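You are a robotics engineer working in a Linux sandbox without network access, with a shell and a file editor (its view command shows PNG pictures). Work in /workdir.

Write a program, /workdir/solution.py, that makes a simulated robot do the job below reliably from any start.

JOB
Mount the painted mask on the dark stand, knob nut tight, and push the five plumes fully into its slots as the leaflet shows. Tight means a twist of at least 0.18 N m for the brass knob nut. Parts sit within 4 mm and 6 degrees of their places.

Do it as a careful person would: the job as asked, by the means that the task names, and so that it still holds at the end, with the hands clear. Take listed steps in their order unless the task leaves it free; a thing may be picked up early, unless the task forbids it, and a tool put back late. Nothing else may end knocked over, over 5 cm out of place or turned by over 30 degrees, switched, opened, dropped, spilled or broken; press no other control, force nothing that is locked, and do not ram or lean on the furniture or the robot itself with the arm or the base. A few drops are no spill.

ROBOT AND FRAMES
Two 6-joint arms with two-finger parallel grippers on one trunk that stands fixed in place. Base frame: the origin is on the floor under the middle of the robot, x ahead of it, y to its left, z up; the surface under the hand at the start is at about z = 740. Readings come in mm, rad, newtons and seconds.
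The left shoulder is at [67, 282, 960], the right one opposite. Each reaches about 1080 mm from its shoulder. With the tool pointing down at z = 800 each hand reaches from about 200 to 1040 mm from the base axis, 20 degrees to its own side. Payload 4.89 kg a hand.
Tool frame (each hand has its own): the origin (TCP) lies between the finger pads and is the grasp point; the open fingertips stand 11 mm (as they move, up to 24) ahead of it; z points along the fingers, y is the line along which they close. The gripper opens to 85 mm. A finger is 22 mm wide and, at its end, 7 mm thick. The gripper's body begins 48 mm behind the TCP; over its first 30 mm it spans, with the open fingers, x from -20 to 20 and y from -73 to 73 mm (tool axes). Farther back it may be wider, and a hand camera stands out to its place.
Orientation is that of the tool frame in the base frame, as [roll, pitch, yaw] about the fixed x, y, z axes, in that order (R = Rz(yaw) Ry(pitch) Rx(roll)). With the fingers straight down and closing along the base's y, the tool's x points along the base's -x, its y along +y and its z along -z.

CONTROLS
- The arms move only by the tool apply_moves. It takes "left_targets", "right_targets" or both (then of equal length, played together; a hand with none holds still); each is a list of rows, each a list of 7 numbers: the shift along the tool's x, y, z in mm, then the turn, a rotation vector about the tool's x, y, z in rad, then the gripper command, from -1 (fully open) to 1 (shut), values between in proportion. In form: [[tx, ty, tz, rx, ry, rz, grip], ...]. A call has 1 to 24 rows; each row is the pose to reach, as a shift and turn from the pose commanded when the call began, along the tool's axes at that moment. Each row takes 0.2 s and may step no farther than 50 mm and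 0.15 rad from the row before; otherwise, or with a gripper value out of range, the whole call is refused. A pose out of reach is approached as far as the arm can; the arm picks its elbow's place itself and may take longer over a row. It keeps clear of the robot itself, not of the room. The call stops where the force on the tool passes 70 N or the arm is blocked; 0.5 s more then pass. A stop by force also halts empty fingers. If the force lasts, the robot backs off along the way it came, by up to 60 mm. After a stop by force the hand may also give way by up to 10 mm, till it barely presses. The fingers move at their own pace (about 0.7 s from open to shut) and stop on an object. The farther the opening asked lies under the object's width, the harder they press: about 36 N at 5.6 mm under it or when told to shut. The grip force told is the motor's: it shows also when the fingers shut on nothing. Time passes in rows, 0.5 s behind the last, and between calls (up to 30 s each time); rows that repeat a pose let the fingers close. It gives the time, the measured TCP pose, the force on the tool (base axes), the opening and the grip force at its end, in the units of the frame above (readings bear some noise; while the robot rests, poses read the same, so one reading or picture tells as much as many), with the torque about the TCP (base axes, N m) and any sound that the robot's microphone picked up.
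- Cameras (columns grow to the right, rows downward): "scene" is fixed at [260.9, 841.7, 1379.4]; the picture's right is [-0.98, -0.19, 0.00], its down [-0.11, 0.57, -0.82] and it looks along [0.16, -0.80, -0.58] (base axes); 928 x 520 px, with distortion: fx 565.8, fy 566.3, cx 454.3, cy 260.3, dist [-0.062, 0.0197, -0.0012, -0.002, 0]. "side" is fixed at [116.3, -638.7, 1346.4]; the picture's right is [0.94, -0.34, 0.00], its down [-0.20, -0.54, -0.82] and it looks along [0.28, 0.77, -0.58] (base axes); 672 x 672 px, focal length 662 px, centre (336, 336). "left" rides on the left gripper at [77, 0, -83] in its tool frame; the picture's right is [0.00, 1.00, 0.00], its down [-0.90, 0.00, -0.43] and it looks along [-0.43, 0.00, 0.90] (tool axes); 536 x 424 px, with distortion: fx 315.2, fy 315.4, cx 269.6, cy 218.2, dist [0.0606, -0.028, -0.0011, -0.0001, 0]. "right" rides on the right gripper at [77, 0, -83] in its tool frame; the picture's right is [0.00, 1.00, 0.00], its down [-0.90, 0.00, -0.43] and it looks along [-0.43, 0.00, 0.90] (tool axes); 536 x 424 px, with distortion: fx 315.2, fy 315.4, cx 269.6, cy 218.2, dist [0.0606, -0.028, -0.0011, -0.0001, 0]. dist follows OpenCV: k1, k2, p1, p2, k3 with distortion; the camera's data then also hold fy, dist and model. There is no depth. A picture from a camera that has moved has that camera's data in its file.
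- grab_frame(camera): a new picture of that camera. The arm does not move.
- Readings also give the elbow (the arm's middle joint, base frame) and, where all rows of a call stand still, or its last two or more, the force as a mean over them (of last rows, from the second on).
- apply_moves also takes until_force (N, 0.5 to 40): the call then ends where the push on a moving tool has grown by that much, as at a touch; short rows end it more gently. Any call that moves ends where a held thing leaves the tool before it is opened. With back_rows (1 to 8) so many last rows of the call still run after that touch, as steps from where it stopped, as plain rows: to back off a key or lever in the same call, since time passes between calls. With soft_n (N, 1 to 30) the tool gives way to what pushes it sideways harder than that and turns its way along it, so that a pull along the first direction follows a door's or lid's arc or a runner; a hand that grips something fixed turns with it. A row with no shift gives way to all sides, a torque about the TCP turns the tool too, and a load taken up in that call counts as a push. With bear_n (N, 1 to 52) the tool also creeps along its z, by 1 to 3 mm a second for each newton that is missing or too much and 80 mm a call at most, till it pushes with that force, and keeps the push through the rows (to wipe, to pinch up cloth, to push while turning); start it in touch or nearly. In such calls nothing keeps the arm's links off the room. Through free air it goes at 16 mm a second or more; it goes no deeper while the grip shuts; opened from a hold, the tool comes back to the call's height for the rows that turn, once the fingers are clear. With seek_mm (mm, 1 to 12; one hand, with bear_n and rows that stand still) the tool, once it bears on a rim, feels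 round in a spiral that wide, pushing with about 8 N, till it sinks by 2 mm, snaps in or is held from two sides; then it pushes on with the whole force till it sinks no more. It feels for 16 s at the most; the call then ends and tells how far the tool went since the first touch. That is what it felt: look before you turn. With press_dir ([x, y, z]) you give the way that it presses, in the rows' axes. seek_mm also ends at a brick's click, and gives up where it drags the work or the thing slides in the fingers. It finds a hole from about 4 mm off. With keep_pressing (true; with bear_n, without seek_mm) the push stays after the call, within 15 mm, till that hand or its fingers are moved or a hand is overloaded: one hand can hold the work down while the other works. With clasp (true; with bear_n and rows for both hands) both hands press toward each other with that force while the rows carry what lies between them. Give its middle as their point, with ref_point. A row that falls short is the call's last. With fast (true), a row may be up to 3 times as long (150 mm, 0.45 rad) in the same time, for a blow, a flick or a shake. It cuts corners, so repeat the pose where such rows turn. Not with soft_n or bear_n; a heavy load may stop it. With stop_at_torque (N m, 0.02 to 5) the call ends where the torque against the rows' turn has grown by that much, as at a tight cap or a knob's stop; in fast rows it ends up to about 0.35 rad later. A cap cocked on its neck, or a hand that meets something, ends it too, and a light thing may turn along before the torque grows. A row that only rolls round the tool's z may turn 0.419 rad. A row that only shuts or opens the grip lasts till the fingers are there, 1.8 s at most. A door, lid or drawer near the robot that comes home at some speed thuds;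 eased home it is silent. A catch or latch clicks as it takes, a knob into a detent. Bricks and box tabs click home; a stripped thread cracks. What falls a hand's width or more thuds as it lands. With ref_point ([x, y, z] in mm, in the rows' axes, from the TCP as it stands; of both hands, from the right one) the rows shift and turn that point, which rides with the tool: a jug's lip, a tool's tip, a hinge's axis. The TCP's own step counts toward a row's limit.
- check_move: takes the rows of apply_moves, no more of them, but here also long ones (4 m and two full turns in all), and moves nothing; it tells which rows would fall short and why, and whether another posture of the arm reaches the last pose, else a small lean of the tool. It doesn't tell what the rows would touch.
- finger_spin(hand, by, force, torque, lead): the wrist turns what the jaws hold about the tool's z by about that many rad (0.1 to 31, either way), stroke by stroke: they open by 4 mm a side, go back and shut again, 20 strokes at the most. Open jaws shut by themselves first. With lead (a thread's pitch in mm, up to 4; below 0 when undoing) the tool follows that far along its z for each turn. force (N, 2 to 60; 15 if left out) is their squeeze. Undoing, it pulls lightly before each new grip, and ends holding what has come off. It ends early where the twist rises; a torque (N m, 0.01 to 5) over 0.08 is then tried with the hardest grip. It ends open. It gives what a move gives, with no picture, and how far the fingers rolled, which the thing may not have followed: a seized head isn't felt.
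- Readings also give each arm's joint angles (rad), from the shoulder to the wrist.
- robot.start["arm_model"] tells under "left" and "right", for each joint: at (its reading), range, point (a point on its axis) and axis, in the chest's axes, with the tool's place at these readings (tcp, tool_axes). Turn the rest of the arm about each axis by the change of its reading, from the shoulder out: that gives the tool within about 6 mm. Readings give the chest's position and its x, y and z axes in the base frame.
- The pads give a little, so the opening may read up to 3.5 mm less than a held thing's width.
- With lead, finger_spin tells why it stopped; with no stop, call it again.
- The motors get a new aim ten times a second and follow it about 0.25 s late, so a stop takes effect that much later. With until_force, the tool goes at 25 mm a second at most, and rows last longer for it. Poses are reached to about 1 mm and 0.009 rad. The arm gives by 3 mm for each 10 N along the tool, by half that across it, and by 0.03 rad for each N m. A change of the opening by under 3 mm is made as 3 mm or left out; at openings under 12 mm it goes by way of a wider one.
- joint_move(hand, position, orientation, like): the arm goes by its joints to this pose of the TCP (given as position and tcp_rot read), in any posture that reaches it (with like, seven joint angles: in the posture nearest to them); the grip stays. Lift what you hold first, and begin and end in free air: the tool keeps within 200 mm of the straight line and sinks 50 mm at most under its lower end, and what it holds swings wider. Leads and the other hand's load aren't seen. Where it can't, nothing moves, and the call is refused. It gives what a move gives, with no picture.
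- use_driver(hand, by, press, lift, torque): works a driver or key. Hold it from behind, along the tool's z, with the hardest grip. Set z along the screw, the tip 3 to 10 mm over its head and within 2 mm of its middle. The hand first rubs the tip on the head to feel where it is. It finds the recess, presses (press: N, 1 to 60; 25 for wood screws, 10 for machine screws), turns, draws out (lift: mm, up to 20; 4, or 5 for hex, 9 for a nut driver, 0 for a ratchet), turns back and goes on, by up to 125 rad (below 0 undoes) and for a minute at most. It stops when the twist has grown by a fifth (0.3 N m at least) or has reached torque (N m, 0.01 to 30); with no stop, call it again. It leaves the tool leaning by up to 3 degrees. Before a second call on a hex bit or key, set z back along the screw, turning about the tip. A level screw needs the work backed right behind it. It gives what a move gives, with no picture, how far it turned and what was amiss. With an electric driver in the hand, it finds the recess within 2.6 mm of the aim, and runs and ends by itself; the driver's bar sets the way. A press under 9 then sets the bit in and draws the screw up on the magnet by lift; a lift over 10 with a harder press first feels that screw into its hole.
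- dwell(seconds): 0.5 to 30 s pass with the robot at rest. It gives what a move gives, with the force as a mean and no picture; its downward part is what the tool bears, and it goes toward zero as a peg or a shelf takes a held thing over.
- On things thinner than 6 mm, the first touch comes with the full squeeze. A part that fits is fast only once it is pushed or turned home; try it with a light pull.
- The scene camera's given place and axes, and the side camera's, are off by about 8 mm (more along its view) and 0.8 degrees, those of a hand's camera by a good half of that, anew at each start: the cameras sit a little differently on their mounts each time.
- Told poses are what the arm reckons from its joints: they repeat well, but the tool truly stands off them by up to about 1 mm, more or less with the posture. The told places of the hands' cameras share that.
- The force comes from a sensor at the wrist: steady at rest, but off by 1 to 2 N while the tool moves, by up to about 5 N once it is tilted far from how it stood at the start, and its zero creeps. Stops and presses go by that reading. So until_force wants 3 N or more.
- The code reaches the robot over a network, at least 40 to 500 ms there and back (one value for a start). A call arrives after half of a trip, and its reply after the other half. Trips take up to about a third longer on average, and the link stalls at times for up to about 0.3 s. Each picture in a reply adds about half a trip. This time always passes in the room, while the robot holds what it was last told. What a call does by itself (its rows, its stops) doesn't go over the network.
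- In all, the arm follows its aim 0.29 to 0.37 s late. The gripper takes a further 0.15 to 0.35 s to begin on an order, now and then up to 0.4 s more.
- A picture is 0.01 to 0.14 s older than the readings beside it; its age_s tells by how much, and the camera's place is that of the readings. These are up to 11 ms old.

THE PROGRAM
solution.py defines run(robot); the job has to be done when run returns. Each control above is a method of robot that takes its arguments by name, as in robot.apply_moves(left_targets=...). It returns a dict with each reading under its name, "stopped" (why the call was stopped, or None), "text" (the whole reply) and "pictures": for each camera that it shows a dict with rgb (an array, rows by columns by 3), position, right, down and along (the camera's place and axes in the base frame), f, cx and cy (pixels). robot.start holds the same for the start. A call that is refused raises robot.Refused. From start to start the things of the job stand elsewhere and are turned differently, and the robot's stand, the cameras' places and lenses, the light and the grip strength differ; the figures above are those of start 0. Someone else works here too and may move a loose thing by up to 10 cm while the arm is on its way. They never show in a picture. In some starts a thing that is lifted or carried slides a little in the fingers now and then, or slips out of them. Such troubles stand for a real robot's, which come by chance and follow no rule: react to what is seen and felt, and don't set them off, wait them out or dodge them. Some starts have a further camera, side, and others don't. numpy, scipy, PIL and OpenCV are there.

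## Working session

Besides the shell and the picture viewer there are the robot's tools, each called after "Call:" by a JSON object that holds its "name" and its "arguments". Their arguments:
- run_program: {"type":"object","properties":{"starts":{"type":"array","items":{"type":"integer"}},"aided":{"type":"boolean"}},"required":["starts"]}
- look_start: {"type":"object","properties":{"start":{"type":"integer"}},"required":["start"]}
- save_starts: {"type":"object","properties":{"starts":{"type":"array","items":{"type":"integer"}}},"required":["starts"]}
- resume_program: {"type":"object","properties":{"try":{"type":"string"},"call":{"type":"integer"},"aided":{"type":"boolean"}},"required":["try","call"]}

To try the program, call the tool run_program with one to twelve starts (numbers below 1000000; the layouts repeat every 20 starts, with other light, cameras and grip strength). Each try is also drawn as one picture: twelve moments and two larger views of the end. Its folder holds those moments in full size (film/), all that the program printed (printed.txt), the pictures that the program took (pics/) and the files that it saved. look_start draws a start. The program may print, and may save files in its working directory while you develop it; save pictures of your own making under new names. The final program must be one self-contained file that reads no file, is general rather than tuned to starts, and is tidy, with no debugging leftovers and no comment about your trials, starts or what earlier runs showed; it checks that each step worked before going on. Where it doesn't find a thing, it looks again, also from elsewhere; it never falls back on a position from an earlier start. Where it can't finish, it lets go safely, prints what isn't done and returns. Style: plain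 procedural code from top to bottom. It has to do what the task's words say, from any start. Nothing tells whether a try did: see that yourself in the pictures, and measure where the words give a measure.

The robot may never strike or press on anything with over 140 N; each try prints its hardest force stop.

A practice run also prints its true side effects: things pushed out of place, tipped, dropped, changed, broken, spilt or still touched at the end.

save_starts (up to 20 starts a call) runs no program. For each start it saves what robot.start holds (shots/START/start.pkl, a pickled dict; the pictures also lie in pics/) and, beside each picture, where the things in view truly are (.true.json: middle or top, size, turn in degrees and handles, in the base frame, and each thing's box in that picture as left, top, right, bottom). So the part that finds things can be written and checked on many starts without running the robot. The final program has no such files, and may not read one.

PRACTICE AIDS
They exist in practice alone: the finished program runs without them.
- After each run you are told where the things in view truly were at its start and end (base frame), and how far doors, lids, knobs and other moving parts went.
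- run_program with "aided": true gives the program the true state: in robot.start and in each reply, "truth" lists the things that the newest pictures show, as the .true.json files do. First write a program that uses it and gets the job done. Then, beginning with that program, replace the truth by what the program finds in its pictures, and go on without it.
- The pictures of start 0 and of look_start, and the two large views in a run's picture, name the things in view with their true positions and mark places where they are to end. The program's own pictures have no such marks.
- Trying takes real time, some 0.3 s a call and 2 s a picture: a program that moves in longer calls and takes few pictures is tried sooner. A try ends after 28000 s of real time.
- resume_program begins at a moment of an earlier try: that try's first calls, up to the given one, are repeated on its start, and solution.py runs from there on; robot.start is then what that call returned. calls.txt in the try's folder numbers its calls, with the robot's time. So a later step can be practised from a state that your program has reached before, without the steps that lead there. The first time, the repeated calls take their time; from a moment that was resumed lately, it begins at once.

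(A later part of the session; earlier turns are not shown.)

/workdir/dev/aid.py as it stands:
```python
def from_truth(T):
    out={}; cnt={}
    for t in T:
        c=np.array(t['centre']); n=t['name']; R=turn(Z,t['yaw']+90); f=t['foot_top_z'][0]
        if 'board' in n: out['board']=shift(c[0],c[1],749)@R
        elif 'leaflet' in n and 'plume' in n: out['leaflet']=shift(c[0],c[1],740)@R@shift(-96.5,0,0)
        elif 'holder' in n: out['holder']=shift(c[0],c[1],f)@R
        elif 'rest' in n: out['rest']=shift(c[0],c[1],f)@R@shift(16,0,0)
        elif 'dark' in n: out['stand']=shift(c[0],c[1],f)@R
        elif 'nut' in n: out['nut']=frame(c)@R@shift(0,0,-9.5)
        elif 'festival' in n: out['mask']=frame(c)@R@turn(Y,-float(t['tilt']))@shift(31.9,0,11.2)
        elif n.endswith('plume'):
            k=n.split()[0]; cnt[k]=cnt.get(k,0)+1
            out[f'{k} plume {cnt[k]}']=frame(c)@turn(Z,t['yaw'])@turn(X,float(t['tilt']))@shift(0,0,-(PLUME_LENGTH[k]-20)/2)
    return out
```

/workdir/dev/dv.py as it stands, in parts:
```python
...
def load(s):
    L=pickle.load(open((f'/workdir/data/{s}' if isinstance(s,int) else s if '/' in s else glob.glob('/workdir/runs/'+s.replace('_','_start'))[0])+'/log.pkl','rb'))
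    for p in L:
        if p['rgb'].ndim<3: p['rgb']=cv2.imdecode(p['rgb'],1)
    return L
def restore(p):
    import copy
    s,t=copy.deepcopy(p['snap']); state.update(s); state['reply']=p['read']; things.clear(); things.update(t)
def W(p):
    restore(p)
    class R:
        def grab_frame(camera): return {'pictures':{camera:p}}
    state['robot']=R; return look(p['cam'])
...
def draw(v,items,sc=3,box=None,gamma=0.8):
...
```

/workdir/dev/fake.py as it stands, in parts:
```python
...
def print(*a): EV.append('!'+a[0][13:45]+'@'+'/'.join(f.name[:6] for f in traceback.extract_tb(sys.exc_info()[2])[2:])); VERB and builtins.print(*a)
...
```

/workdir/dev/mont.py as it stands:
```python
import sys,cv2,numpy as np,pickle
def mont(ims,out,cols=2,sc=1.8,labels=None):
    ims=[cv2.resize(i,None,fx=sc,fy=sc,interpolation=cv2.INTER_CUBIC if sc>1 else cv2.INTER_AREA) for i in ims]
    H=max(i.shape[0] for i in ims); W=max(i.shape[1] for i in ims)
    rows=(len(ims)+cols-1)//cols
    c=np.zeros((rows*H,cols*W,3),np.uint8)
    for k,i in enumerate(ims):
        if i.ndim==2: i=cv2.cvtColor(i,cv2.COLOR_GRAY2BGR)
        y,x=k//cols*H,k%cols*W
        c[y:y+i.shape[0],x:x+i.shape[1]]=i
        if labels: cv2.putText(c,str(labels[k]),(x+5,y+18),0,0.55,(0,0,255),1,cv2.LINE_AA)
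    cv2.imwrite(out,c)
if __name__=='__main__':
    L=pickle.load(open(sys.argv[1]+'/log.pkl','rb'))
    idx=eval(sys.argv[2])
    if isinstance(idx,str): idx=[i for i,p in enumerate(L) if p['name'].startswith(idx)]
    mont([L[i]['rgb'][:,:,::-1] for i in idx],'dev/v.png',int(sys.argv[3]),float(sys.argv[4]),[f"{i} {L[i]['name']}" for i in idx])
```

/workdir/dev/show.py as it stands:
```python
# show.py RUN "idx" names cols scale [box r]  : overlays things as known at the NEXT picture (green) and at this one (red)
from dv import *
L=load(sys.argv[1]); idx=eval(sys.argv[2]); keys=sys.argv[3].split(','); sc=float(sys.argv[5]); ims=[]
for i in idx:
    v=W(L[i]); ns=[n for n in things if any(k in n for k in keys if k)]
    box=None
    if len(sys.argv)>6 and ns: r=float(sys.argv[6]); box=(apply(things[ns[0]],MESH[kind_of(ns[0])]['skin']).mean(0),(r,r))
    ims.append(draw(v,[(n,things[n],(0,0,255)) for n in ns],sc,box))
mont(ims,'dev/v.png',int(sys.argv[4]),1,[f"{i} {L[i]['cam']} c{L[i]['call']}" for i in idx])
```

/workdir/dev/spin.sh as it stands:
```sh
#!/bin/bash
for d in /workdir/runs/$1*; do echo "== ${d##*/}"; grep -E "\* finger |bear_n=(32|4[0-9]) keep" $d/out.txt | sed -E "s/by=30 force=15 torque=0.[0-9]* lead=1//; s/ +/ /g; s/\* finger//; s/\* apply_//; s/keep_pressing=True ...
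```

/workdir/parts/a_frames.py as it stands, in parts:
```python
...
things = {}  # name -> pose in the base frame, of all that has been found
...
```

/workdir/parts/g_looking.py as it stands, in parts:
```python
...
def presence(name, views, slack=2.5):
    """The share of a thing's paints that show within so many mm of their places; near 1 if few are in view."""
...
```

Call:
{"name": "run_program", "arguments": {"starts": [111,112,113,114,115,116,118,119]}}

```text
start 111: the program ran to its end; ended at 1524 s after 610 calls; force stops 0; side effects: none; picture: runs/023_start111/film.png
truly, at the start (base frame, mm): dark mask stand middle [403.0, 147.0, 821.0], turned 168.0 degrees; painted festival mask middle [462.0, 332.0, 818.0], turned -91.0 degrees; yellow plume middle [342.0, 78.0, 757.0], turned -97.0 degrees; pink plume middle [401.0, -19.0, 753.0], turned -179.0 degrees; purple plume middle [351.0, 13.0, 753.0], turned -29.0 degrees; pink plume middle [389.0, -237.0, 753.0], turned -4.0 degrees; yellow plume middle [358.0, -97.0, 754.0], turned -138.0 degrees; brass knob nut middle [324.0, 256.0, 758.0], turned 89.0 degrees; pale mask rest middle [478.0, 332.0, 801.0], turned -91.0 degrees; plume holder middle [444.0, -157.0, 762.0], turned -91.0 degrees; plume leaflet middle [785.0, 101.0, 873.0], turned -93.0 degrees
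truly, at the end (base frame, mm): dark mask stand middle [404.0, 149.0, 821.0], turned 168.0 degrees; painted festival mask middle [373.0, 156.0, 850.0], turned -104.0 degrees; yellow plume middle [373.0, 220.0, 906.0], turned 76.0 degrees; pink plume middle [367.0, 195.0, 931.0], turned -105.0 degrees; purple plume middle [358.0, 159.0, 944.0], turned -104.0 degrees; pink plume middle [349.0, 124.0, 931.0], turned 75.0 degrees; yellow plume middle [344.0, 99.0, 906.0], turned -105.0 degrees; brass knob nut middle [404.0, 149.0, 890.0], turned 88.0 degrees; purple ribbon reel middle [465.0, -650.0, 748.0], turned -90.0 degrees; blue gem packet middle [370.0, -645.0, 748.0], turned -84.0 degrees; pale mask rest middle [478.0, 333.0, 801.0], turned -91.0 degrees

start 112: the program ran to its end; ended at 1737 s after 628 calls; force stops 0; side effects: none; picture: runs/023_start112/film.png
truly, at the start (base frame, mm): dark mask stand middle [534.0, 168.0, 821.0], turned -89.0 degrees; painted festival mask middle [495.0, 403.0, 818.0], turned -89.0 degrees; yellow plume middle [415.0, 217.0, 754.0], turned -23.0 degrees; pink plume middle [438.0, 117.0, 753.0], turned -136.0 degrees; purple plume middle [366.0, 128.0, 753.0], turned -148.0 degrees; pink plume middle [472.0, -341.0, 744.0], turned 3.0 degrees; yellow plume middle [385.0, 5.0, 754.0], turned -17.0 degrees; brass knob nut middle [350.0, 353.0, 758.0], turned -111.0 degrees; pale mask rest middle [511.0, 403.0, 801.0], turned -89.0 degrees; plume holder middle [491.0, -87.0, 762.0], turned -89.0 degrees; plume project board middle [499.0, 168.0, 744.0], turned -89.0 degrees; plume leaflet middle [834.0, 94.0, 873.0], turned -94.0 degrees
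truly, at the end (base frame, mm): dark mask stand middle [536.0, 171.0, 821.0], turned -89.0 degrees; painted festival mask middle [505.0, 171.0, 850.0], turned -91.0 degrees; yellow plume middle [491.0, 234.0, 906.0], turned 91.0 degrees; pink plume middle [490.0, 207.0, 931.0], turned -90.0 degrees; purple plume middle [490.0, 171.0, 944.0], turned 89.0 degrees; pink plume middle [489.0, 135.0, 931.0], turned 89.0 degrees; yellow plume middle [489.0, 109.0, 906.0], turned 89.0 degrees; brass knob nut middle [536.0, 171.0, 890.0], turned 163.0 degrees; blue gem packet middle [420.0, -595.0, 748.0], turned -84.0 degrees; purple ribbon reel middle [515.0, -600.0, 748.0], turned -90.0 degrees; pale mask rest middle [512.0, 404.0, 801.0], turned -89.0 degrees
c95 nut slipped out of the fingers.
c251 pink plume 2 slipped out of the fingers.
c271 pink plume 2 slipped out of the fingers.

start 113: the program ran to its end; ended at 1201 s after 496 calls; force stops 0; side effects: none; picture: runs/023_start113/film.png
truly, at the start (base frame, mm): dark mask stand middle [436.0, 213.0, 821.0], turned -91.0 degrees; painted festival mask middle [403.0, 449.0, 818.0], turned -91.0 degrees; yellow plume middle [291.0, 122.0, 754.0], turned 64.0 degrees; pink plume middle [326.0, -12.0, 753.0], turned -158.0 degrees; purple plume middle [432.0, 128.0, 753.0], turned -73.0 degrees; pink plume middle [497.0, -38.0, 753.0], turned -94.0 degrees; yellow plume middle [289.0, -75.0, 754.0], turned 157.0 degrees; brass knob nut middle [318.0, 377.0, 758.0], turned 10.0 degrees; plume leaflet middle [703.0, 68.0, 873.0], turned -85.0 degrees; plume holder middle [389.0, -41.0, 762.0], turned -91.0 degrees; pale mask rest middle [418.0, 449.0, 801.0], turned -91.0 degrees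; plume project board middle [401.0, 214.0, 744.0], turned -91.0 degrees
truly, at the end (base frame, mm): dark mask stand middle [438.0, 216.0, 821.0], turned -90.0 degrees; painted festival mask middle [406.0, 217.0, 850.0], turned -92.0 degrees; yellow plume middle [393.0, 280.0, 906.0], turned 89.0 degrees; pink plume middle [390.0, 181.0, 931.0], turned 87.0 degrees; purple plume middle [391.0, 217.0, 944.0], turned 90.0 degrees; pink plume middle [392.0, 253.0, 931.0], turned 89.0 degrees; yellow plume middle [390.0, 155.0, 906.0], turned -94.0 degrees; brass knob nut middle [438.0, 216.0, 890.0], turned 12.0 degrees; pale mask rest middle [419.0, 450.0, 801.0], turned -90.0 degrees; purple ribbon reel middle [415.0, -600.0, 748.0], turned -90.0 degrees; blue gem packet middle [320.0, -595.0, 748.0], turned -84.0 degrees

start 114: the program ran to its end; ended at 1338 s after 549 calls; force stops 0; side effects: none; picture: runs/023_start114/film.png
truly, at the start (base frame, mm): dark mask stand middle [529.0, 55.0, 821.0], turned -92.0 degrees; painted festival mask middle [502.0, 291.0, 818.0], turned -92.0 degrees; yellow plume middle [493.0, -43.0, 754.0], turned 126.0 degrees; pink plume middle [404.0, -54.0, 753.0], turned 98.0 degrees; purple plume middle [407.0, 6.0, 753.0], turned 98.0 degrees; pink plume middle [421.0, -197.0, 753.0], turned -11.0 degrees; yellow plume middle [354.0, -148.0, 753.0], turned -110.0 degrees; brass knob nut middle [389.0, 308.0, 758.0], turned 88.0 degrees; plume holder middle [473.0, -198.0, 762.0], turned -92.0 degrees; pale mask rest middle [517.0, 290.0, 801.0], turned -92.0 degrees; plume project board middle [494.0, 56.0, 744.0], turned -92.0 degrees; plume leaflet middle [825.0, 60.0, 873.0], turned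 -80.0 degrees
truly, at the end (base frame, mm): dark mask stand middle [531.0, 55.0, 821.0], turned -91.0 degrees; painted festival mask middle [500.0, 57.0, 850.0], turned -92.0 degrees; yellow plume middle [488.0, 120.0, 906.0], turned -91.0 degrees; pink plume middle [486.0, 94.0, 931.0], turned 87.0 degrees; purple plume middle [485.0, 57.0, 944.0], turned -92.0 degrees; pink plume middle [483.0, 21.0, 931.0], turned 88.0 degrees; yellow plume middle [482.0, -5.0, 906.0], turned -92.0 degrees; brass knob nut middle [531.0, 55.0, 890.0], turned 100.0 degrees; blue gem packet middle [420.0, -645.0, 748.0], turned -84.0 degrees; purple ribbon reel middle [515.0, -650.0, 748.0], turned -90.0 degrees; pale mask rest middle [518.0, 291.0, 801.0], turned -92.0 degrees

start 115: the program ran to its end; ended at 1526 s after 642 calls; force stops 1, the hardest at 70 N; side effects: none; picture: runs/023_start115/film.png
truly, at the start (base frame, mm): dark mask stand middle [286.0, 146.0, 821.0], turned 75.0 degrees; painted festival mask middle [403.0, 375.0, 818.0], turned -90.0 degrees; yellow plume middle [356.0, -322.0, 745.0], turned -37.0 degrees; pink plume middle [368.0, -66.0, 776.0], turned 123.0 degrees; purple plume middle [295.0, -212.0, 753.0], turned 2.0 degrees; pink plume middle [336.0, -220.0, 753.0], turned -168.0 degrees; yellow plume middle [355.0, -257.0, 765.0], turned -52.0 degrees; brass knob nut middle [439.0, 163.0, 758.0], turned -97.0 degrees; plume leaflet middle [731.0, 84.0, 873.0], turned -89.0 degrees; purple ribbon reel middle [415.0, -600.0, 748.0], turned -90.0 degrees; plume project board middle [405.0, 140.0, 744.0], turned -90.0 degrees; plume holder middle [395.0, -115.0, 762.0], turned -90.0 degrees
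truly, at the end (base frame, mm): dark mask stand middle [287.0, 148.0, 821.0], turned 75.0 degrees; painted festival mask middle [256.0, 156.0, 850.0], turned -105.0 degrees; yellow plume middle [259.0, 220.0, 906.0], turned 73.0 degrees; pink plume middle [251.0, 195.0, 931.0], turned 76.0 degrees; purple plume middle [242.0, 160.0, 944.0], turned 74.0 degrees; pink plume middle [233.0, 125.0, 931.0], turned 75.0 degrees; yellow plume middle [226.0, 100.0, 906.0], turned 75.0 degrees; brass knob nut middle [287.0, 148.0, 890.0], turned -107.0 degrees; purple ribbon reel middle [415.0, -600.0, 748.0], turned -90.0 degrees; blue gem packet middle [320.0, -595.0, 748.0], turned -84.0 degrees; pale mask rest middle [420.0, 376.0, 801.0], turned -90.0 degrees
c325 stand is nowhere to be seen.
c342 yellow plume 2 does not look as it should.
c491 yellow plume 1 does not look as it should.

start 116: the program ran to its end; ended at 1366 s after 553 calls; force stops 0; side effects: none; picture: runs/023_start116/film.png
truly, at the start (base frame, mm): dark mask stand middle [435.0, 123.0, 821.0], turned -19.0 degrees; painted festival mask middle [437.0, 401.0, 818.0], turned -88.0 degrees; yellow plume middle [308.0, 234.0, 754.0], turned 37.0 degrees; pink plume middle [425.0, -95.0, 776.0], turned 132.0 degrees; purple plume middle [351.0, -21.0, 753.0], turned -8.0 degrees; pink plume middle [316.0, 88.0, 753.0], turned -40.0 degrees; yellow plume middle [527.0, -148.0, 754.0], turned -34.0 degrees; brass knob nut middle [312.0, 305.0, 758.0], turned 60.0 degrees; pale mask rest middle [452.0, 402.0, 801.0], turned -88.0 degrees; plume holder middle [444.0, -89.0, 762.0], turned -88.0 degrees; plume leaflet middle [750.0, 241.0, 873.0], turned -87.0 degrees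; plume project board middle [446.0, 167.0, 744.0], turned -88.0 degrees
truly, at the end (base frame, mm): dark mask stand middle [437.0, 126.0, 821.0], turned -18.0 degrees; painted festival mask middle [407.0, 136.0, 850.0], turned -109.0 degrees; yellow plume middle [413.0, 200.0, 906.0], turned 72.0 degrees; pink plume middle [380.0, 107.0, 931.0], turned -110.0 degrees; purple plume middle [392.0, 141.0, 944.0], turned -108.0 degrees; pink plume middle [406.0, 175.0, 931.0], turned -109.0 degrees; yellow plume middle [372.0, 82.0, 906.0], turned -110.0 degrees; brass knob nut middle [437.0, 126.0, 890.0], turned 43.0 degrees; purple ribbon reel middle [465.0, -550.0, 748.0], turned -90.0 degrees; blue gem packet middle [370.0, -545.0, 748.0], turned -84.0 degrees; pale mask rest middle [454.0, 402.0, 801.0], turned -88.0 degrees

start 118: the program ran to its end; ended at 752 s after 255 calls; force stops 0; side effects: none; picture: runs/023_start118/film.png
truly, at the start (base frame, mm): dark mask stand middle [300.0, 182.0, 821.0], turned -35.0 degrees; painted festival mask middle [399.0, 430.0, 818.0], turned -91.0 degrees; yellow plume middle [403.0, 290.0, 754.0], turned 0.0 degrees; pink plume middle [436.0, 66.0, 753.0], turned -178.0 degrees; purple plume middle [500.0, -144.0, 753.0], turned 97.0 degrees; pink plume middle [348.0, 113.0, 753.0], turned -35.0 degrees; yellow plume middle [256.0, 25.0, 753.0], turned -65.0 degrees; brass knob nut middle [248.0, 365.0, 758.0], turned -17.0 degrees; pale mask rest middle [414.0, 430.0, 801.0], turned -91.0 degrees; plume leaflet middle [711.0, 119.0, 873.0], turned -96.0 degrees; plume holder middle [384.0, -60.0, 762.0], turned -91.0 degrees; plume project board middle [397.0, 195.0, 744.0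], turned -91.0 degrees
truly, at the end (base frame, mm): dark mask stand middle [297.0, 187.0, 821.0], turned -31.0 degrees; painted festival mask middle [270.0, 203.0, 850.0], turned -122.0 degrees; yellow plume middle [404.0, 289.0, 754.0], turned 0.0 degrees; pink plume middle [437.0, 66.0, 753.0], turned -178.0 degrees; purple plume middle [257.0, 211.0, 944.0], turned -123.0 degrees; pink plume middle [350.0, 113.0, 753.0], turned -35.0 degrees; yellow plume middle [258.0, 25.0, 753.0], turned -65.0 degrees; brass knob nut middle [297.0, 187.0, 890.0], turned 43.0 degrees; plume holder middle [385.0, -60.0, 762.0], turned -91.0 degrees; plume project board middle [399.0, 195.0, 744.0], turned -91.0 degrees; plume leaflet middle [711.0, 119.0, 873.0], turned -96.0 degrees; purple ribbon reel middle [415.0, -550.0, 748.0], turned -90.0 degrees; blue gem packet middle [320.0, -545.0, 748.0], turned -84.0 degrees; pale mask rest middle [416.0, 430.0, 801.0], turned -91.0 degrees
c211 fingers met something on their way to the pink plume 2.
c226 fingers met something on their way to the pink plume 2.
c241 fingers met something on their way to the pink plume 2.
c255 fingers met something on their way to the pink plume 2.
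CRASH 
RuntimeError: enough

start 119: the program ran to its end; ended at 1365 s after 525 calls; force stops 0; side effects: none; picture: runs/023_start119/film.png
truly, at the start (base frame, mm): dark mask stand middle [687.0, 169.0, 821.0], turned -91.0 degrees; painted festival mask middle [655.0, 404.0, 818.0], turned -91.0 degrees; yellow plume middle [546.0, -221.0, 751.0], turned -22.0 degrees; pink plume middle [508.0, 65.0, 753.0], turned 164.0 degrees; purple plume middle [558.0, 97.0, 753.0], turned -166.0 degrees; pink plume middle [589.0, -50.0, 763.0], turned 93.0 degrees; yellow plume middle [532.0, 175.0, 754.0], turned -41.0 degrees; brass knob nut middle [594.0, 175.0, 758.0], turned 70.0 degrees; plume holder middle [637.0, -85.0, 762.0], turned -91.0 degrees; pale mask rest middle [670.0, 404.0, 801.0], turned -91.0 degrees; plume project board middle [652.0, 169.0, 744.0], turned -91.0 degrees; plume leaflet middle [954.0, 213.0, 873.0], turned -89.0 degrees; blue gem packet middle [570.0, -545.0, 748.0], turned -84.0 degrees; purple ribbon reel middle [665.0, -550.0, 748.0], turned -90.0 degrees
truly, at the end (base frame, mm): dark mask stand middle [689.0, 172.0, 821.0], turned -89.0 degrees; painted festival mask middle [657.0, 172.0, 850.0], turned -91.0 degrees; yellow plume middle [642.0, 110.0, 906.0], turned 89.0 degrees; pink plume middle [643.0, 208.0, 931.0], turned -90.0 degrees; purple plume middle [642.0, 172.0, 944.0], turned -91.0 degrees; pink plume middle [642.0, 136.0, 931.0], turned 88.0 degrees; yellow plume middle [643.0, 235.0, 906.0], turned -90.0 degrees; brass knob nut middle [689.0, 172.0, 890.0], turned 80.0 degrees; blue gem packet middle [570.0, -545.0, 748.0], turned -84.0 degrees; purple ribbon reel middle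 [665.0, -550.0, 748.0], turned -90.0 degrees; pale mask rest middle [671.0, 405.0, 801.0], turned -91.0 degrees
```

```bash
cd /workdir && cat dev/lg.sh; bash dev/lg.sh 023_118 196 256 | cut -c1-220; bash dev/spin.sh 023 | cut -c60-330
```

```text
#!/bin/bash
# lg.sh RUN_START from to
f=$(ls -d /workdir/runs/${1/_/_start})/out.txt
awk -v a=$2 -v b=$3 '{c=substr($2,2)+0; if (c>=a && c<=b) print}' $f | sed -E 's/^ *[0-9]+ //; s/apply_ //; s/until_force/uf/; s/stopped in row//; s/ \((left|right) hand\)//; s/  */ /g; s/ plume//; s/-0\.0\b/0/g; s/\.0\b//g; s/,//g' | cut -c1-170 | uniq
c197 measure mask l49l50 (296.7 186.3 861.2 h-31.8 t0.1) [1 -0.3 -0.6 r 0.2 -0.2 -0.2] f0.40 p0.92
c197 offset purple [-0.1 0.1 0.4 r 0.4 0.1 -1.2]
c197 confirm purple l49l50 f0.58
c197 ===== push_plume_in (22 'pink')
c197 offset pink 1 [-105.3 -126.9 -101.3 r 84.4 85.6 51.9]
c197 offset pink 2 [-91.5 -252 -103.4 r -93.4 66.2 -23.9]
c204 measure pink 2 l51l52 (438.9 22.1 755.4 h1.5 t92.9) [3 3.5 -0.1 r 2 -0.3 -2.4] f0.57 p0.95
c210 * left uf=6 [446.8 29.9 789] F [0.4 -1.1 0.4] w 21.7 4: touch 
c211 !!! Trouble: the fingers met something on their way to the pink 2.
c214 ===== push_plume_in (22 'pink')
c214 offset pink 1 [-105.3 -126.9 -101.3 r 84.4 85.6 51.9]
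c214 offset pink 2 [-91.9 -254.5 -107 r -93.3 63.3 -26]
c220 measure pink 2 l54l55 (438.8 22 756.2 h1.8 t93.1) [0 -0.6 0 r 0 -0.1 -3.3] f0.57 p1.00
c225 * left uf=6 [444.2 29.6 790.7] F [0.5 -0.6 1.1] w 21.3 4: touch 
c226 !!! Trouble: the fingers met something on their way to the pink 2.
c229 ===== push_plume_in (22 'pink')
c229 offset pink 1 [-105.3 -126.9 -101.3 r 84.4 85.6 51.9]
c229 offset pink 2 [-91.6 -254.5 -106.3 r -95.1 61.1 -27.8]
c235 measure pink 2 l57l58 (439.2 22 755.8 h1.8 t93.1) [0.4 0.4 0.1 r 0 0 0.9] f0.54 p1.00
c240 * left uf=6 [445.1 30.5 790.1] F [0.1 -0.9 0.7] w 21.7 4: touch 
c241 !!! Trouble: the fingers met something on their way to the pink 2.
c244 ===== push_plume_in (22 'pink')
c244 offset pink 1 [-105.3 -126.9 -101.3 r 84.4 85.6 51.9]
c244 offset pink 2 [-91.8 -254.6 -106.8 r -94.2 62 -26.9]
c250 measure pink 2 l60l61 (439 21.9 756.1 h1.8 t93.1) [0.1 -0.3 0 r 0 0.1 -1] f0.58 p1.00
c254 * left uf=6 [444.8 29.9 790.4] F [0.7 -0.9 0.2] w 21.3 4: touch 
c255 !!! Trouble: the fingers met something on their way to the pink 2.
c255 Traceback (most recent call last):
c255 END real 1012 cpu 83 pictures 63

0.0 ;c133  left 403.9 147.7 910.9 w 41.6 18.5 7;c135  left 404.5 148.8 907.4 w 41.6 15.708 6;c137  left 403.6 148.3 910.3 w 42.0 TIGHT 3.613 4;

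w 0.0 ;c149  left 535.9 170.4 910.1 w 41.9 20.246 7;c151  left 536.5 170.4 907.9 w 41.9 15.708 6;c153  left 536.7 170.0 911.2 w 41.9 7.453 9;c155  left 535.9 168.8 909.6 w 41.9 TIGHT 0.0 2;

 0.0 ;c122  left 437.2 215.2 911.6 w 41.7 18.5 7;c124  left 437.5 215.7 909.6 w 41.7 15.708 6;c126  left 437.2 215.3 910.6 w 42.1 TIGHT 3.159 4;

.0 ;c129  left 530.8 55.0 909.5 w 42.0 18.151 7;c131  left 531.7 55.1 908.8 w 42.0 15.708 6;c133  left 531.6 54.3 909.2 w 42.0 TIGHT 3.7 4;

 0.0 ;c125  left 286.6 147.9 909.5 w 42.2 18.5 7;c127  left 286.9 147.6 908.2 w 42.2 15.708 6;c129  left 287.4 147.0 909.2 w 42.2 TIGHT 3.7 4;

0.0 ;c135  left 435.9 124.0 909.8 w 42.0 18.5 7;c137  left 437.7 125.0 907.8 w 42.0 15.708 6;c139  left 436.6 124.6 908.4 w 42.0 TIGHT 3.683 4;

 0.0 ;c121  left 299.4 183.3 910.9 w 42.2 18.151 7;c123  left 299.4 184.3 906.7 w 42.2 15.708 6;c125  left 298.9 185.8 910.0 w 42.6 8.325 8;c127  left 297.8 185.3 908.7 w 42.2 TIGHT 7.61 7;

 w 0.0 ;c135  left 689.0 171.0 910.7 w 42.0 18.5 7;c137  left 688.8 170.5 909.5 w 42.0 15.708 6;c139  left 688.4 171.7 910.4 w 42.0 it turns too hard or the strokes slip at about 0.26 N m 3.595 4;
```

```bash
cd /workdir && grep -n "70 N\|passed\|!!!" runs/023_start115/out.txt | cut -c1-330; bash dev/lg.sh 023_115 255 345 | cut -c1-170
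```

```text
81: 685 c250      * apply_ right bear_n=7 [314.5, -291.9, 779.3] F [-2.9, 0.3, 4.8] w 0.0 stopped in row 9 (right hand): the force on the tool passed its limit at 70 N (the readings are from after the stop) 
93: 838 c325 !!! Trouble: the stand is nowhere to be seen.
102: 875 c342 !!! Trouble: the yellow plume 2 does not look as it should.
148:1195 c491 !!! Trouble: the yellow plume 1 does not look as it should.
c282 search board (406.5 136.2 749 h-0.1 t0) q0.62 a830248
c282 search mask (405.9 -343.2 831.7 h-0.2 t74.5) q-0.04 a43927
c282 search rest (436.1 375.6 749 h-0.6 t0) q0.86 a69183
c282 search pink 1 (331.6 -89.3 775.2 h-57.3 t88.7) q0.89 a19458
c282 search pink 2 (348.4 -278.8 752.7 h-168.5 t90.2) q0.83 a11521
c282 search yellow 1 (324.1 -368.9 777.7 h149 t113.9) q0.58 a11094
c282 search yellow 2 (389.8 -323.2 761.1 h-110 t97.6) q0.29 a7949
c301 search board (404.2 135.7 749 h-0.2 t0) q0.64 a906873
c301 search mask (286.9 146.5 858.2 h-14.4 t1.6) q0.00 a65497
c325 search board (405.9 141.5 749 h-0.3 t0) q0.59 a723914
c325 search mask (286.8 149.3 856.2 h-17.2 t4.8) q-0.03 a56527
c325 !!! Trouble: the stand is nowhere to be seen.
c333 search mask (288.2 147.4 859.2 h-15.4 t1) q0.21 a30160
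c333 ===== push_plume_in (22 'pink')
c333 offset pink 1 [-224.3 -152.8 -31.8 r -66.1 110.3 -96.7]
c333 offset pink 2 [-398.1 -219.6 12.7 r 67 105.9 77.5]
c338 measure pink 2 r94r95 (347.4 -278.1 749.6 h-169.6 t88.9) [1.2 -3.1 0.8 r -1.2 -1.1 3.4] f0.54 p1.00
c338 make_room pink 2
c342 measure yellow 2 r96r97 (313.1 -285.9 749.7 h-119 t85.9) [-0.1 -0.2 86 r 157.6 80.3 4.1] f0.27 p0.98
c342 lose yellow 2 does not look as it should (313.1 -285.9 749.7 h-119 t85.9) pic 97
c342 !!! Trouble: the yellow 2 does not look as it should.
c345 ===== push_plume_in (22 'pink')
c345 offset pink 1 [-224.3 -152.8 -31.8 r -66.1 110.3 -96.7]
c345 offset pink 2 [-399 -218.4 9.6 r 70.6 102.9 79.4]
```

```bash
cd /workdir && python3 dev/show.py 023_118 "[51,52,53,56]" "pink plume 2" 2 1.2; cp dev/v.png /tmp/a.png; ls runs/023_start118/film; bash dev/lg.sh 023_115 190 285 | cut -c1-170 | grep -v offset
```

```text
00_0s.png
01_32s.png
02_53s.png
03_85s.png
04_102s.png
05_129s.png
06_156s.png
07_201s.png
08_301s.png
09_525s.png
10_616s.png
11_752s.png
c190 * right bear_n=20 keep_pressing=True [306.2 87.4 788.2] F [-4 -5.3 19.6] w 0 
c191 * left uf=8 [242.1 158.5 982.8] F [0.4 0.4 1.1] w 2 2: touch 
c192 * left bear_n=18 [242.6 158.1 982.6] F [-1.7 2.5 16.5] w 2 
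c206 measure mask l49l50 (287.2 147.5 861.6 h-15.4 t0.1) [-1 0.2 0.7 r 0 -0.1 -0.1] f0.41 p0.91
c206 confirm purple l49l50 f0.57
c206 ===== push_plume_in (22 'pink')
c212 measure pink 2 r51r52 (345.5 -262.6 755.5 h11.5 t93.2) [0.8 0.3 1.9 r -1.3 -0.4 2.5] f0.54 p1.00
c212 make_room pink 2
c216 measure yellow 2 r53r54 (324.2 -275.7 757.1 h126.4 t77) [4 -1.7 -1.1 r -0.7 -3.9 1.6] f0.50 p1.00
c221 * right uf=4 [332.5 -271 786.7] F [-2.1 -1.2 0.2] w 0 16: touch 
c221 touched right yellow 2 (332.5 -271 786.7 h150.2 t159.9) dz -8.9
c222 * right bear_n=7 [296.1 -330.2 765.9] F [-0.3 4.3 9.1] w 0 
c233 search yellow 2 (392.3 -320.1 759.4 h70.4 t99.6) q0.49 a6165
c239 measure pink 2 r59r60 (344.2 -278.2 748.4 h0.2 t86) [-4.5 7.9 -14.6 r 7 11.3 0.1] f0.50 p1.00
c239 make_room pink 2
c244 measure yellow 2 r61r62 (308.9 -284.4 747.5 h-115.8 t87.2) [0.3 -3.7 91.4 r 16.3 -174.4 -8.5] f0.46 p1.00
c249 * right uf=4 [317.4 -286.8 779.4] F [-2 -0.5 0.6] w 0 11: touch 
c249 touched right yellow 2 (317.4 -286.8 779.4 h150.3 t160) dz -3.7
c250 * right bear_n=7 [314.5 -291.9 779.3] F [-2.9 0.3 4.8] w 0 9: the force on the tool passed its limit at 70 N (the readings are from after the stop) 
c282 search board (406.5 136.2 749 h-0.1 t0) q0.62 a830248
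c282 search mask (405.9 -343.2 831.7 h-0.2 t74.5) q-0.04 a43927
c282 search rest (436.1 375.6 749 h-0.6 t0) q0.86 a69183
c282 search pink 1 (331.6 -89.3 775.2 h-57.3 t88.7) q0.89 a19458
c282 search pink 2 (348.4 -278.8 752.7 h-168.5 t90.2) q0.83 a11521
c282 search yellow 1 (324.1 -368.9 777.7 h149 t113.9) q0.58 a11094
c282 search yellow 2 (389.8 -323.2 761.1 h-110 t97.6) q0.29 a7949
```

View /tmp/a.png

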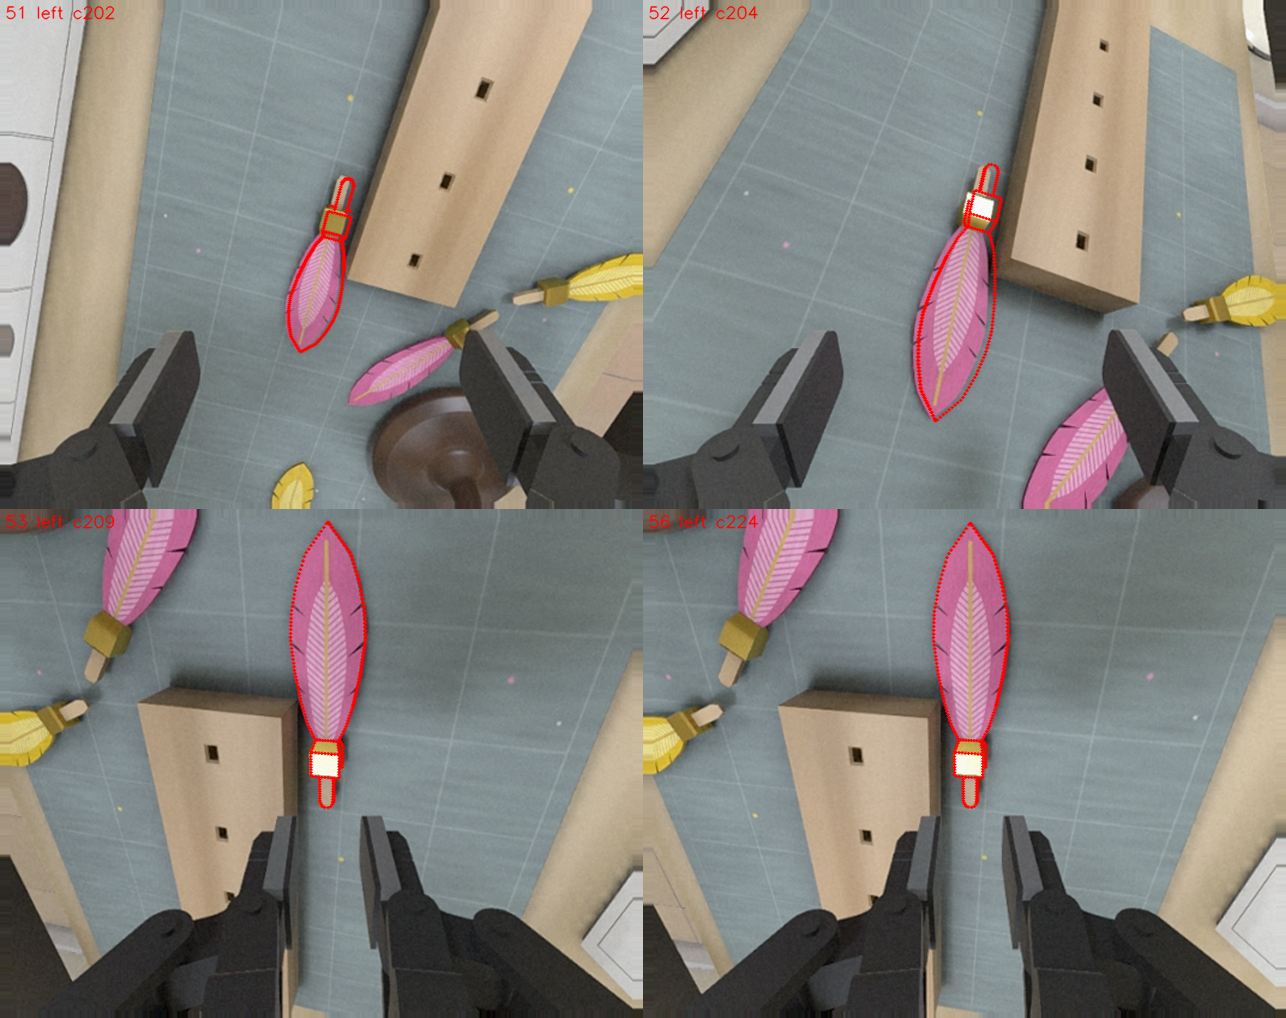

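```bash
cd /workdir && for s in 111 112 113 114 115 116 118 119; do echo $s $(grep -h "search holder\|search rest\|search board\|search mask" runs/023_start$s/out.txt | head -4 | sed -E 's/^ *[0-9]+ c[0-9]+ +search//; s/ a[0-9]+//; s/ 749.0//; s/ t0.0//'); done; python3 dev/show.py 023_118 "[51,52,53]" "holder" 3 0.9; cp dev/v.png /tmp/a.png;  python3 dev/show.py 023_115 "[53,54,55,59,61,63]" "holder,board,yellow plume 2" 3 0.9; cat dev/show.py
```

```text
111 board (458.3 107.9 h-1.6) q0.54 board (458.4 98.7 h-1.3) q0.60 holder (445.7 -155.9 h-1.0) q0.71 mask (494.9 331.7 827.3 h-0.7 t2.4) q0.27
112 board (500.2 167.8 h0.1) q0.55 board (499.3 159.9 h0.5) q0.63 holder (491.8 -88.3 h0.5) q0.77 mask (528.3 404.6 825.9 h-0.4 t1.2) q0.24
113 board (401.2 213.3 h-1.1) q0.69 board (400.3 211.1 h-1.0) q0.63 holder (388.7 -37.2 h179.1) q0.75 mask (434.9 449.0 829.1 h-0.7 t2.9) q0.29
114 board (491.5 41.4 h-2.7) q0.58 board (491.6 41.1 h-2.6) q0.66 holder (473.4 -200.2 h178.2) q0.72 mask (533.9 290.5 827.5 h-2.5 t0.9) q0.33
115 board (405.1 137.1 h-0.0) q0.60 board (404.7 134.6 h-0.1) q0.58 holder (396.1 -113.0 h-179.6) q0.56 mask (436.0 373.5 828.0 h0.9 t0.5) q0.38
116 board (442.1 164.9 h2.0) q0.60 board (446.7 173.2 h1.6) q0.61 holder (445.7 -89.0 h-177.7) q0.57 mask (468.7 402.3 828.1 h1.3 t1.2) q0.34
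118 board (397.4 275.3 h-0.9) q0.57 board (398.0 196.0 h-1.1) q0.49 holder (381.8 -54.7 h-178.4) q0.67 mask (431.6 428.8 826.4 h-0.3 t2.0) q0.38
119 board (649.4 167.0 h-0.2) q0.41 board (651.5 156.9 h-0.9) q0.62 holder (638.5 -85.5 h-0.4) q0.73 mask (686.5 404.0 827.5 h-1.5 t2.7) q0.26
# show.py RUN "idx" names cols scale [box r]  : overlays things as known at the NEXT picture (green) and at this one (red)
from dv import *
L=load(sys.argv[1]); idx=eval(sys.argv[2]); keys=sys.argv[3].split(','); sc=float(sys.argv[5]); ims=[]
for i in idx:
    v=W(L[i]); ns=[n for n in things if any(k in n for k in keys if k)]
    box=None
    if len(sys.argv)>6 and ns: r=float(sys.argv[6]); box=(apply(things[ns[0]],MESH[kind_of(ns[0])]['skin']).mean(0),(r,r))
    ims.append(draw(v,[(n,things[n],(0,0,255)) for n in ns],sc,box))
mont(ims,'dev/v.png',int(sys.argv[4]),1,[f"{i} {L[i]['cam']} c{L[i]['call']}" for i in idx])
```

View /tmp/a.png

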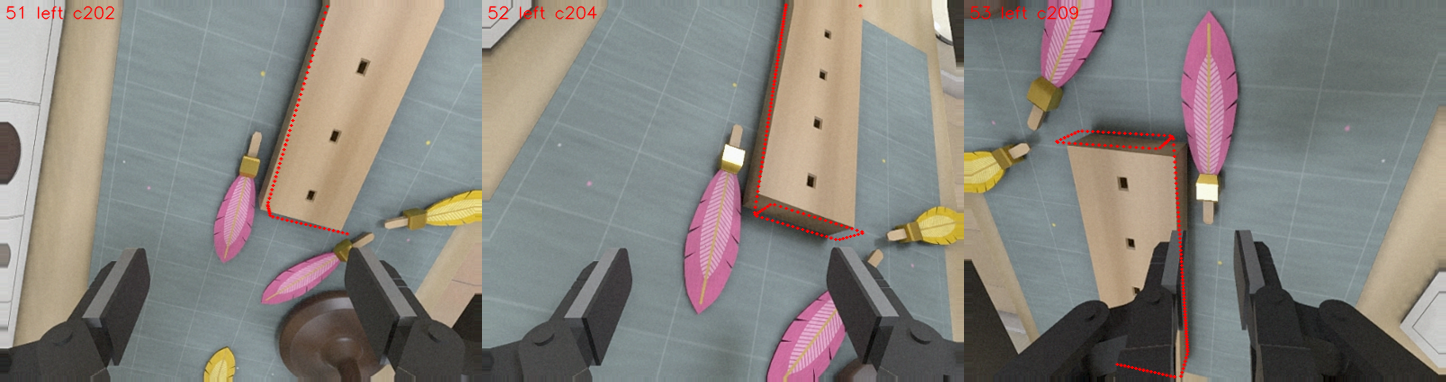

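View /workdir/dev/v.png

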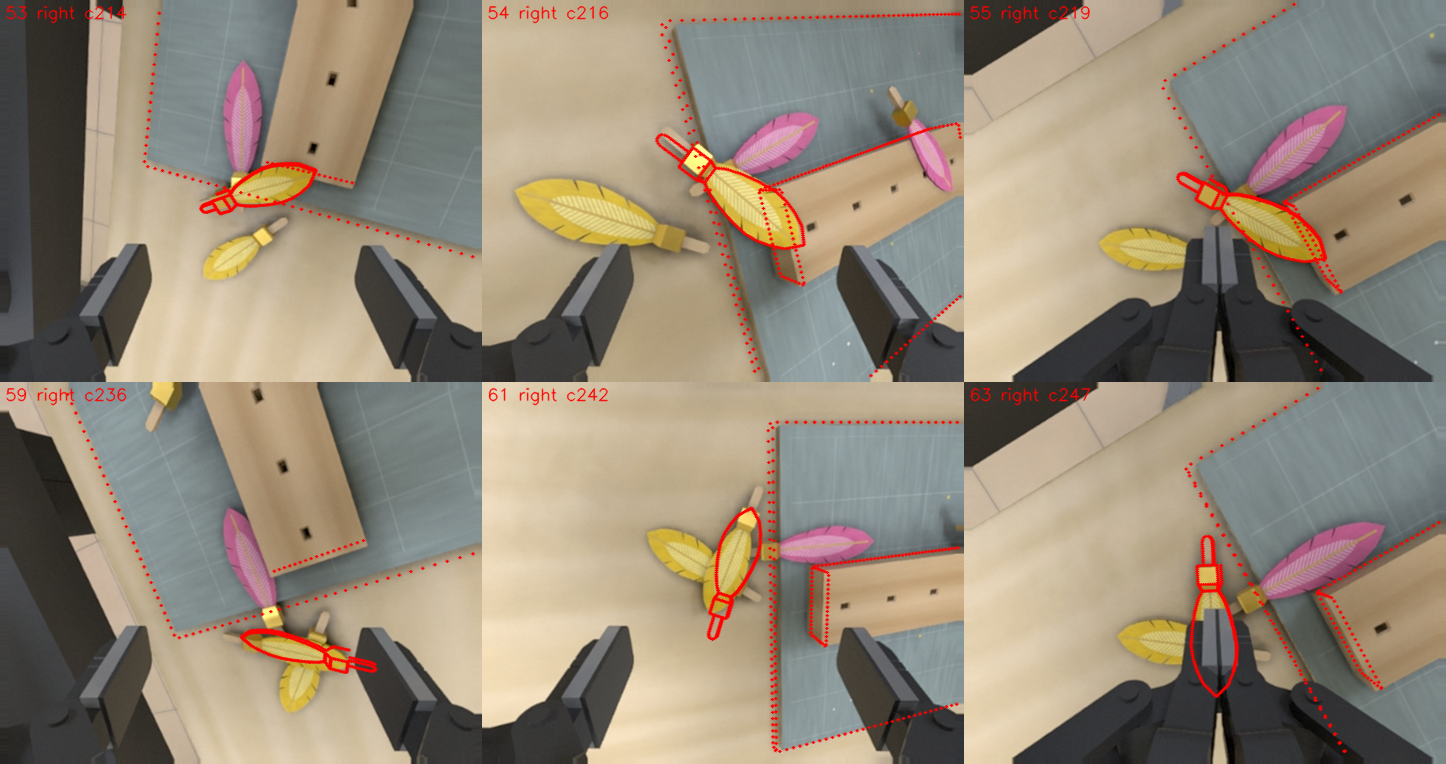

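```bash
cd /workdir && export OMP_NUM_THREADS=1 OPENBLAS_NUM_THREADS=1 && cat > dev/t40.py <<'EOF'
from dv import *
L=load('023_115')
print([(i,p['call'],p['cam'][0]) for i,p in enumerate(L) if 250<p['call']<335])
restore(L[63]); T=dict(things)
V_={}
for i,p in enumerate(L):
    if 250<p['call']<335: V_[i]=W(p)
things.clear(); things.update(T)
for n in ('stand','mask','rest','holder'):
    print(n,[ '%d:%.2f'%(i,presence(n,[v],5)) for i,v in V_.items() if presence(n,[v],5)<.995])
idx=[64,65,66,72,80,82]
mont([draw(V_[i],[(n,T[n],(0,0,255)) for n in ('mask','stand','rest')],.9,None) for i in idx],'dev/v.png',3,1,idx)
EOF
python3 dev/t40.py
```

```text
[(64, 256, 'r'), (65, 259, 'r'), (66, 263, 'r'), (67, 265, 'r'), (68, 267, 'r'), (69, 269, 'r'), (70, 271, 'r'), (71, 275, 'l'), (72, 277, 'l'), (73, 279, 'l'), (74, 282, 'l'), (75, 284, 'r'), (76, 286, 'r'), (77, 288, 'r'), (78, 290, 'r'), (79, 294, 'l'), (80, 297, 'l'), (81, 299, 'l'), (82, 301, 'l'), (83, 303, 'r'), (84, 306, 'r'), (85, 308, 'r'), (86, 310, 'r'), (87, 313, 'l'), (88, 319, 'l'), (89, 323, 'l'), (90, 325, 'l'), (91, 329, 'l'), (92, 331, 'l'), (93, 333, 'l')]
stand ['66:0.26', '74:0.83', '75:0.98', '77:0.99', '81:0.99', '83:0.99', '85:0.99', '87:0.98', '88:0.99', '89:0.98', '93:0.99']
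mask ['66:0.68', '69:0.93', '70:0.98', '71:0.91', '72:0.93', '73:0.93', '74:0.49', '75:0.91', '77:0.92', '78:0.94', '79:0.87', '80:0.92', '81:0.95', '82:0.98', '83:0.90', '84:0.96', '85:0.92', '86:0.97', '87:0.89', '88:0.98', '89:0.93', '90:0.95', '91:0.90', '92:0.92', '93:0.87']
rest ['66:0.13', '67:0.97', '69:0.99']
holder ['65:0.99', '66:0.24', '67:0.96', '68:0.96', '69:0.95', '70:0.95', '71:0.95', '72:0.93', '73:0.99', '74:0.93', '75:0.98', '76:0.94', '77:0.97', '78:0.95', '79:0.98', '80:0.96', '81:0.96', '83:0.97', '84:0.94', '85:0.97', '86:0.96', '87:0.97', '88:0.97', '89:0.97', '91:0.97', '92:0.92', '93:0.96']
```

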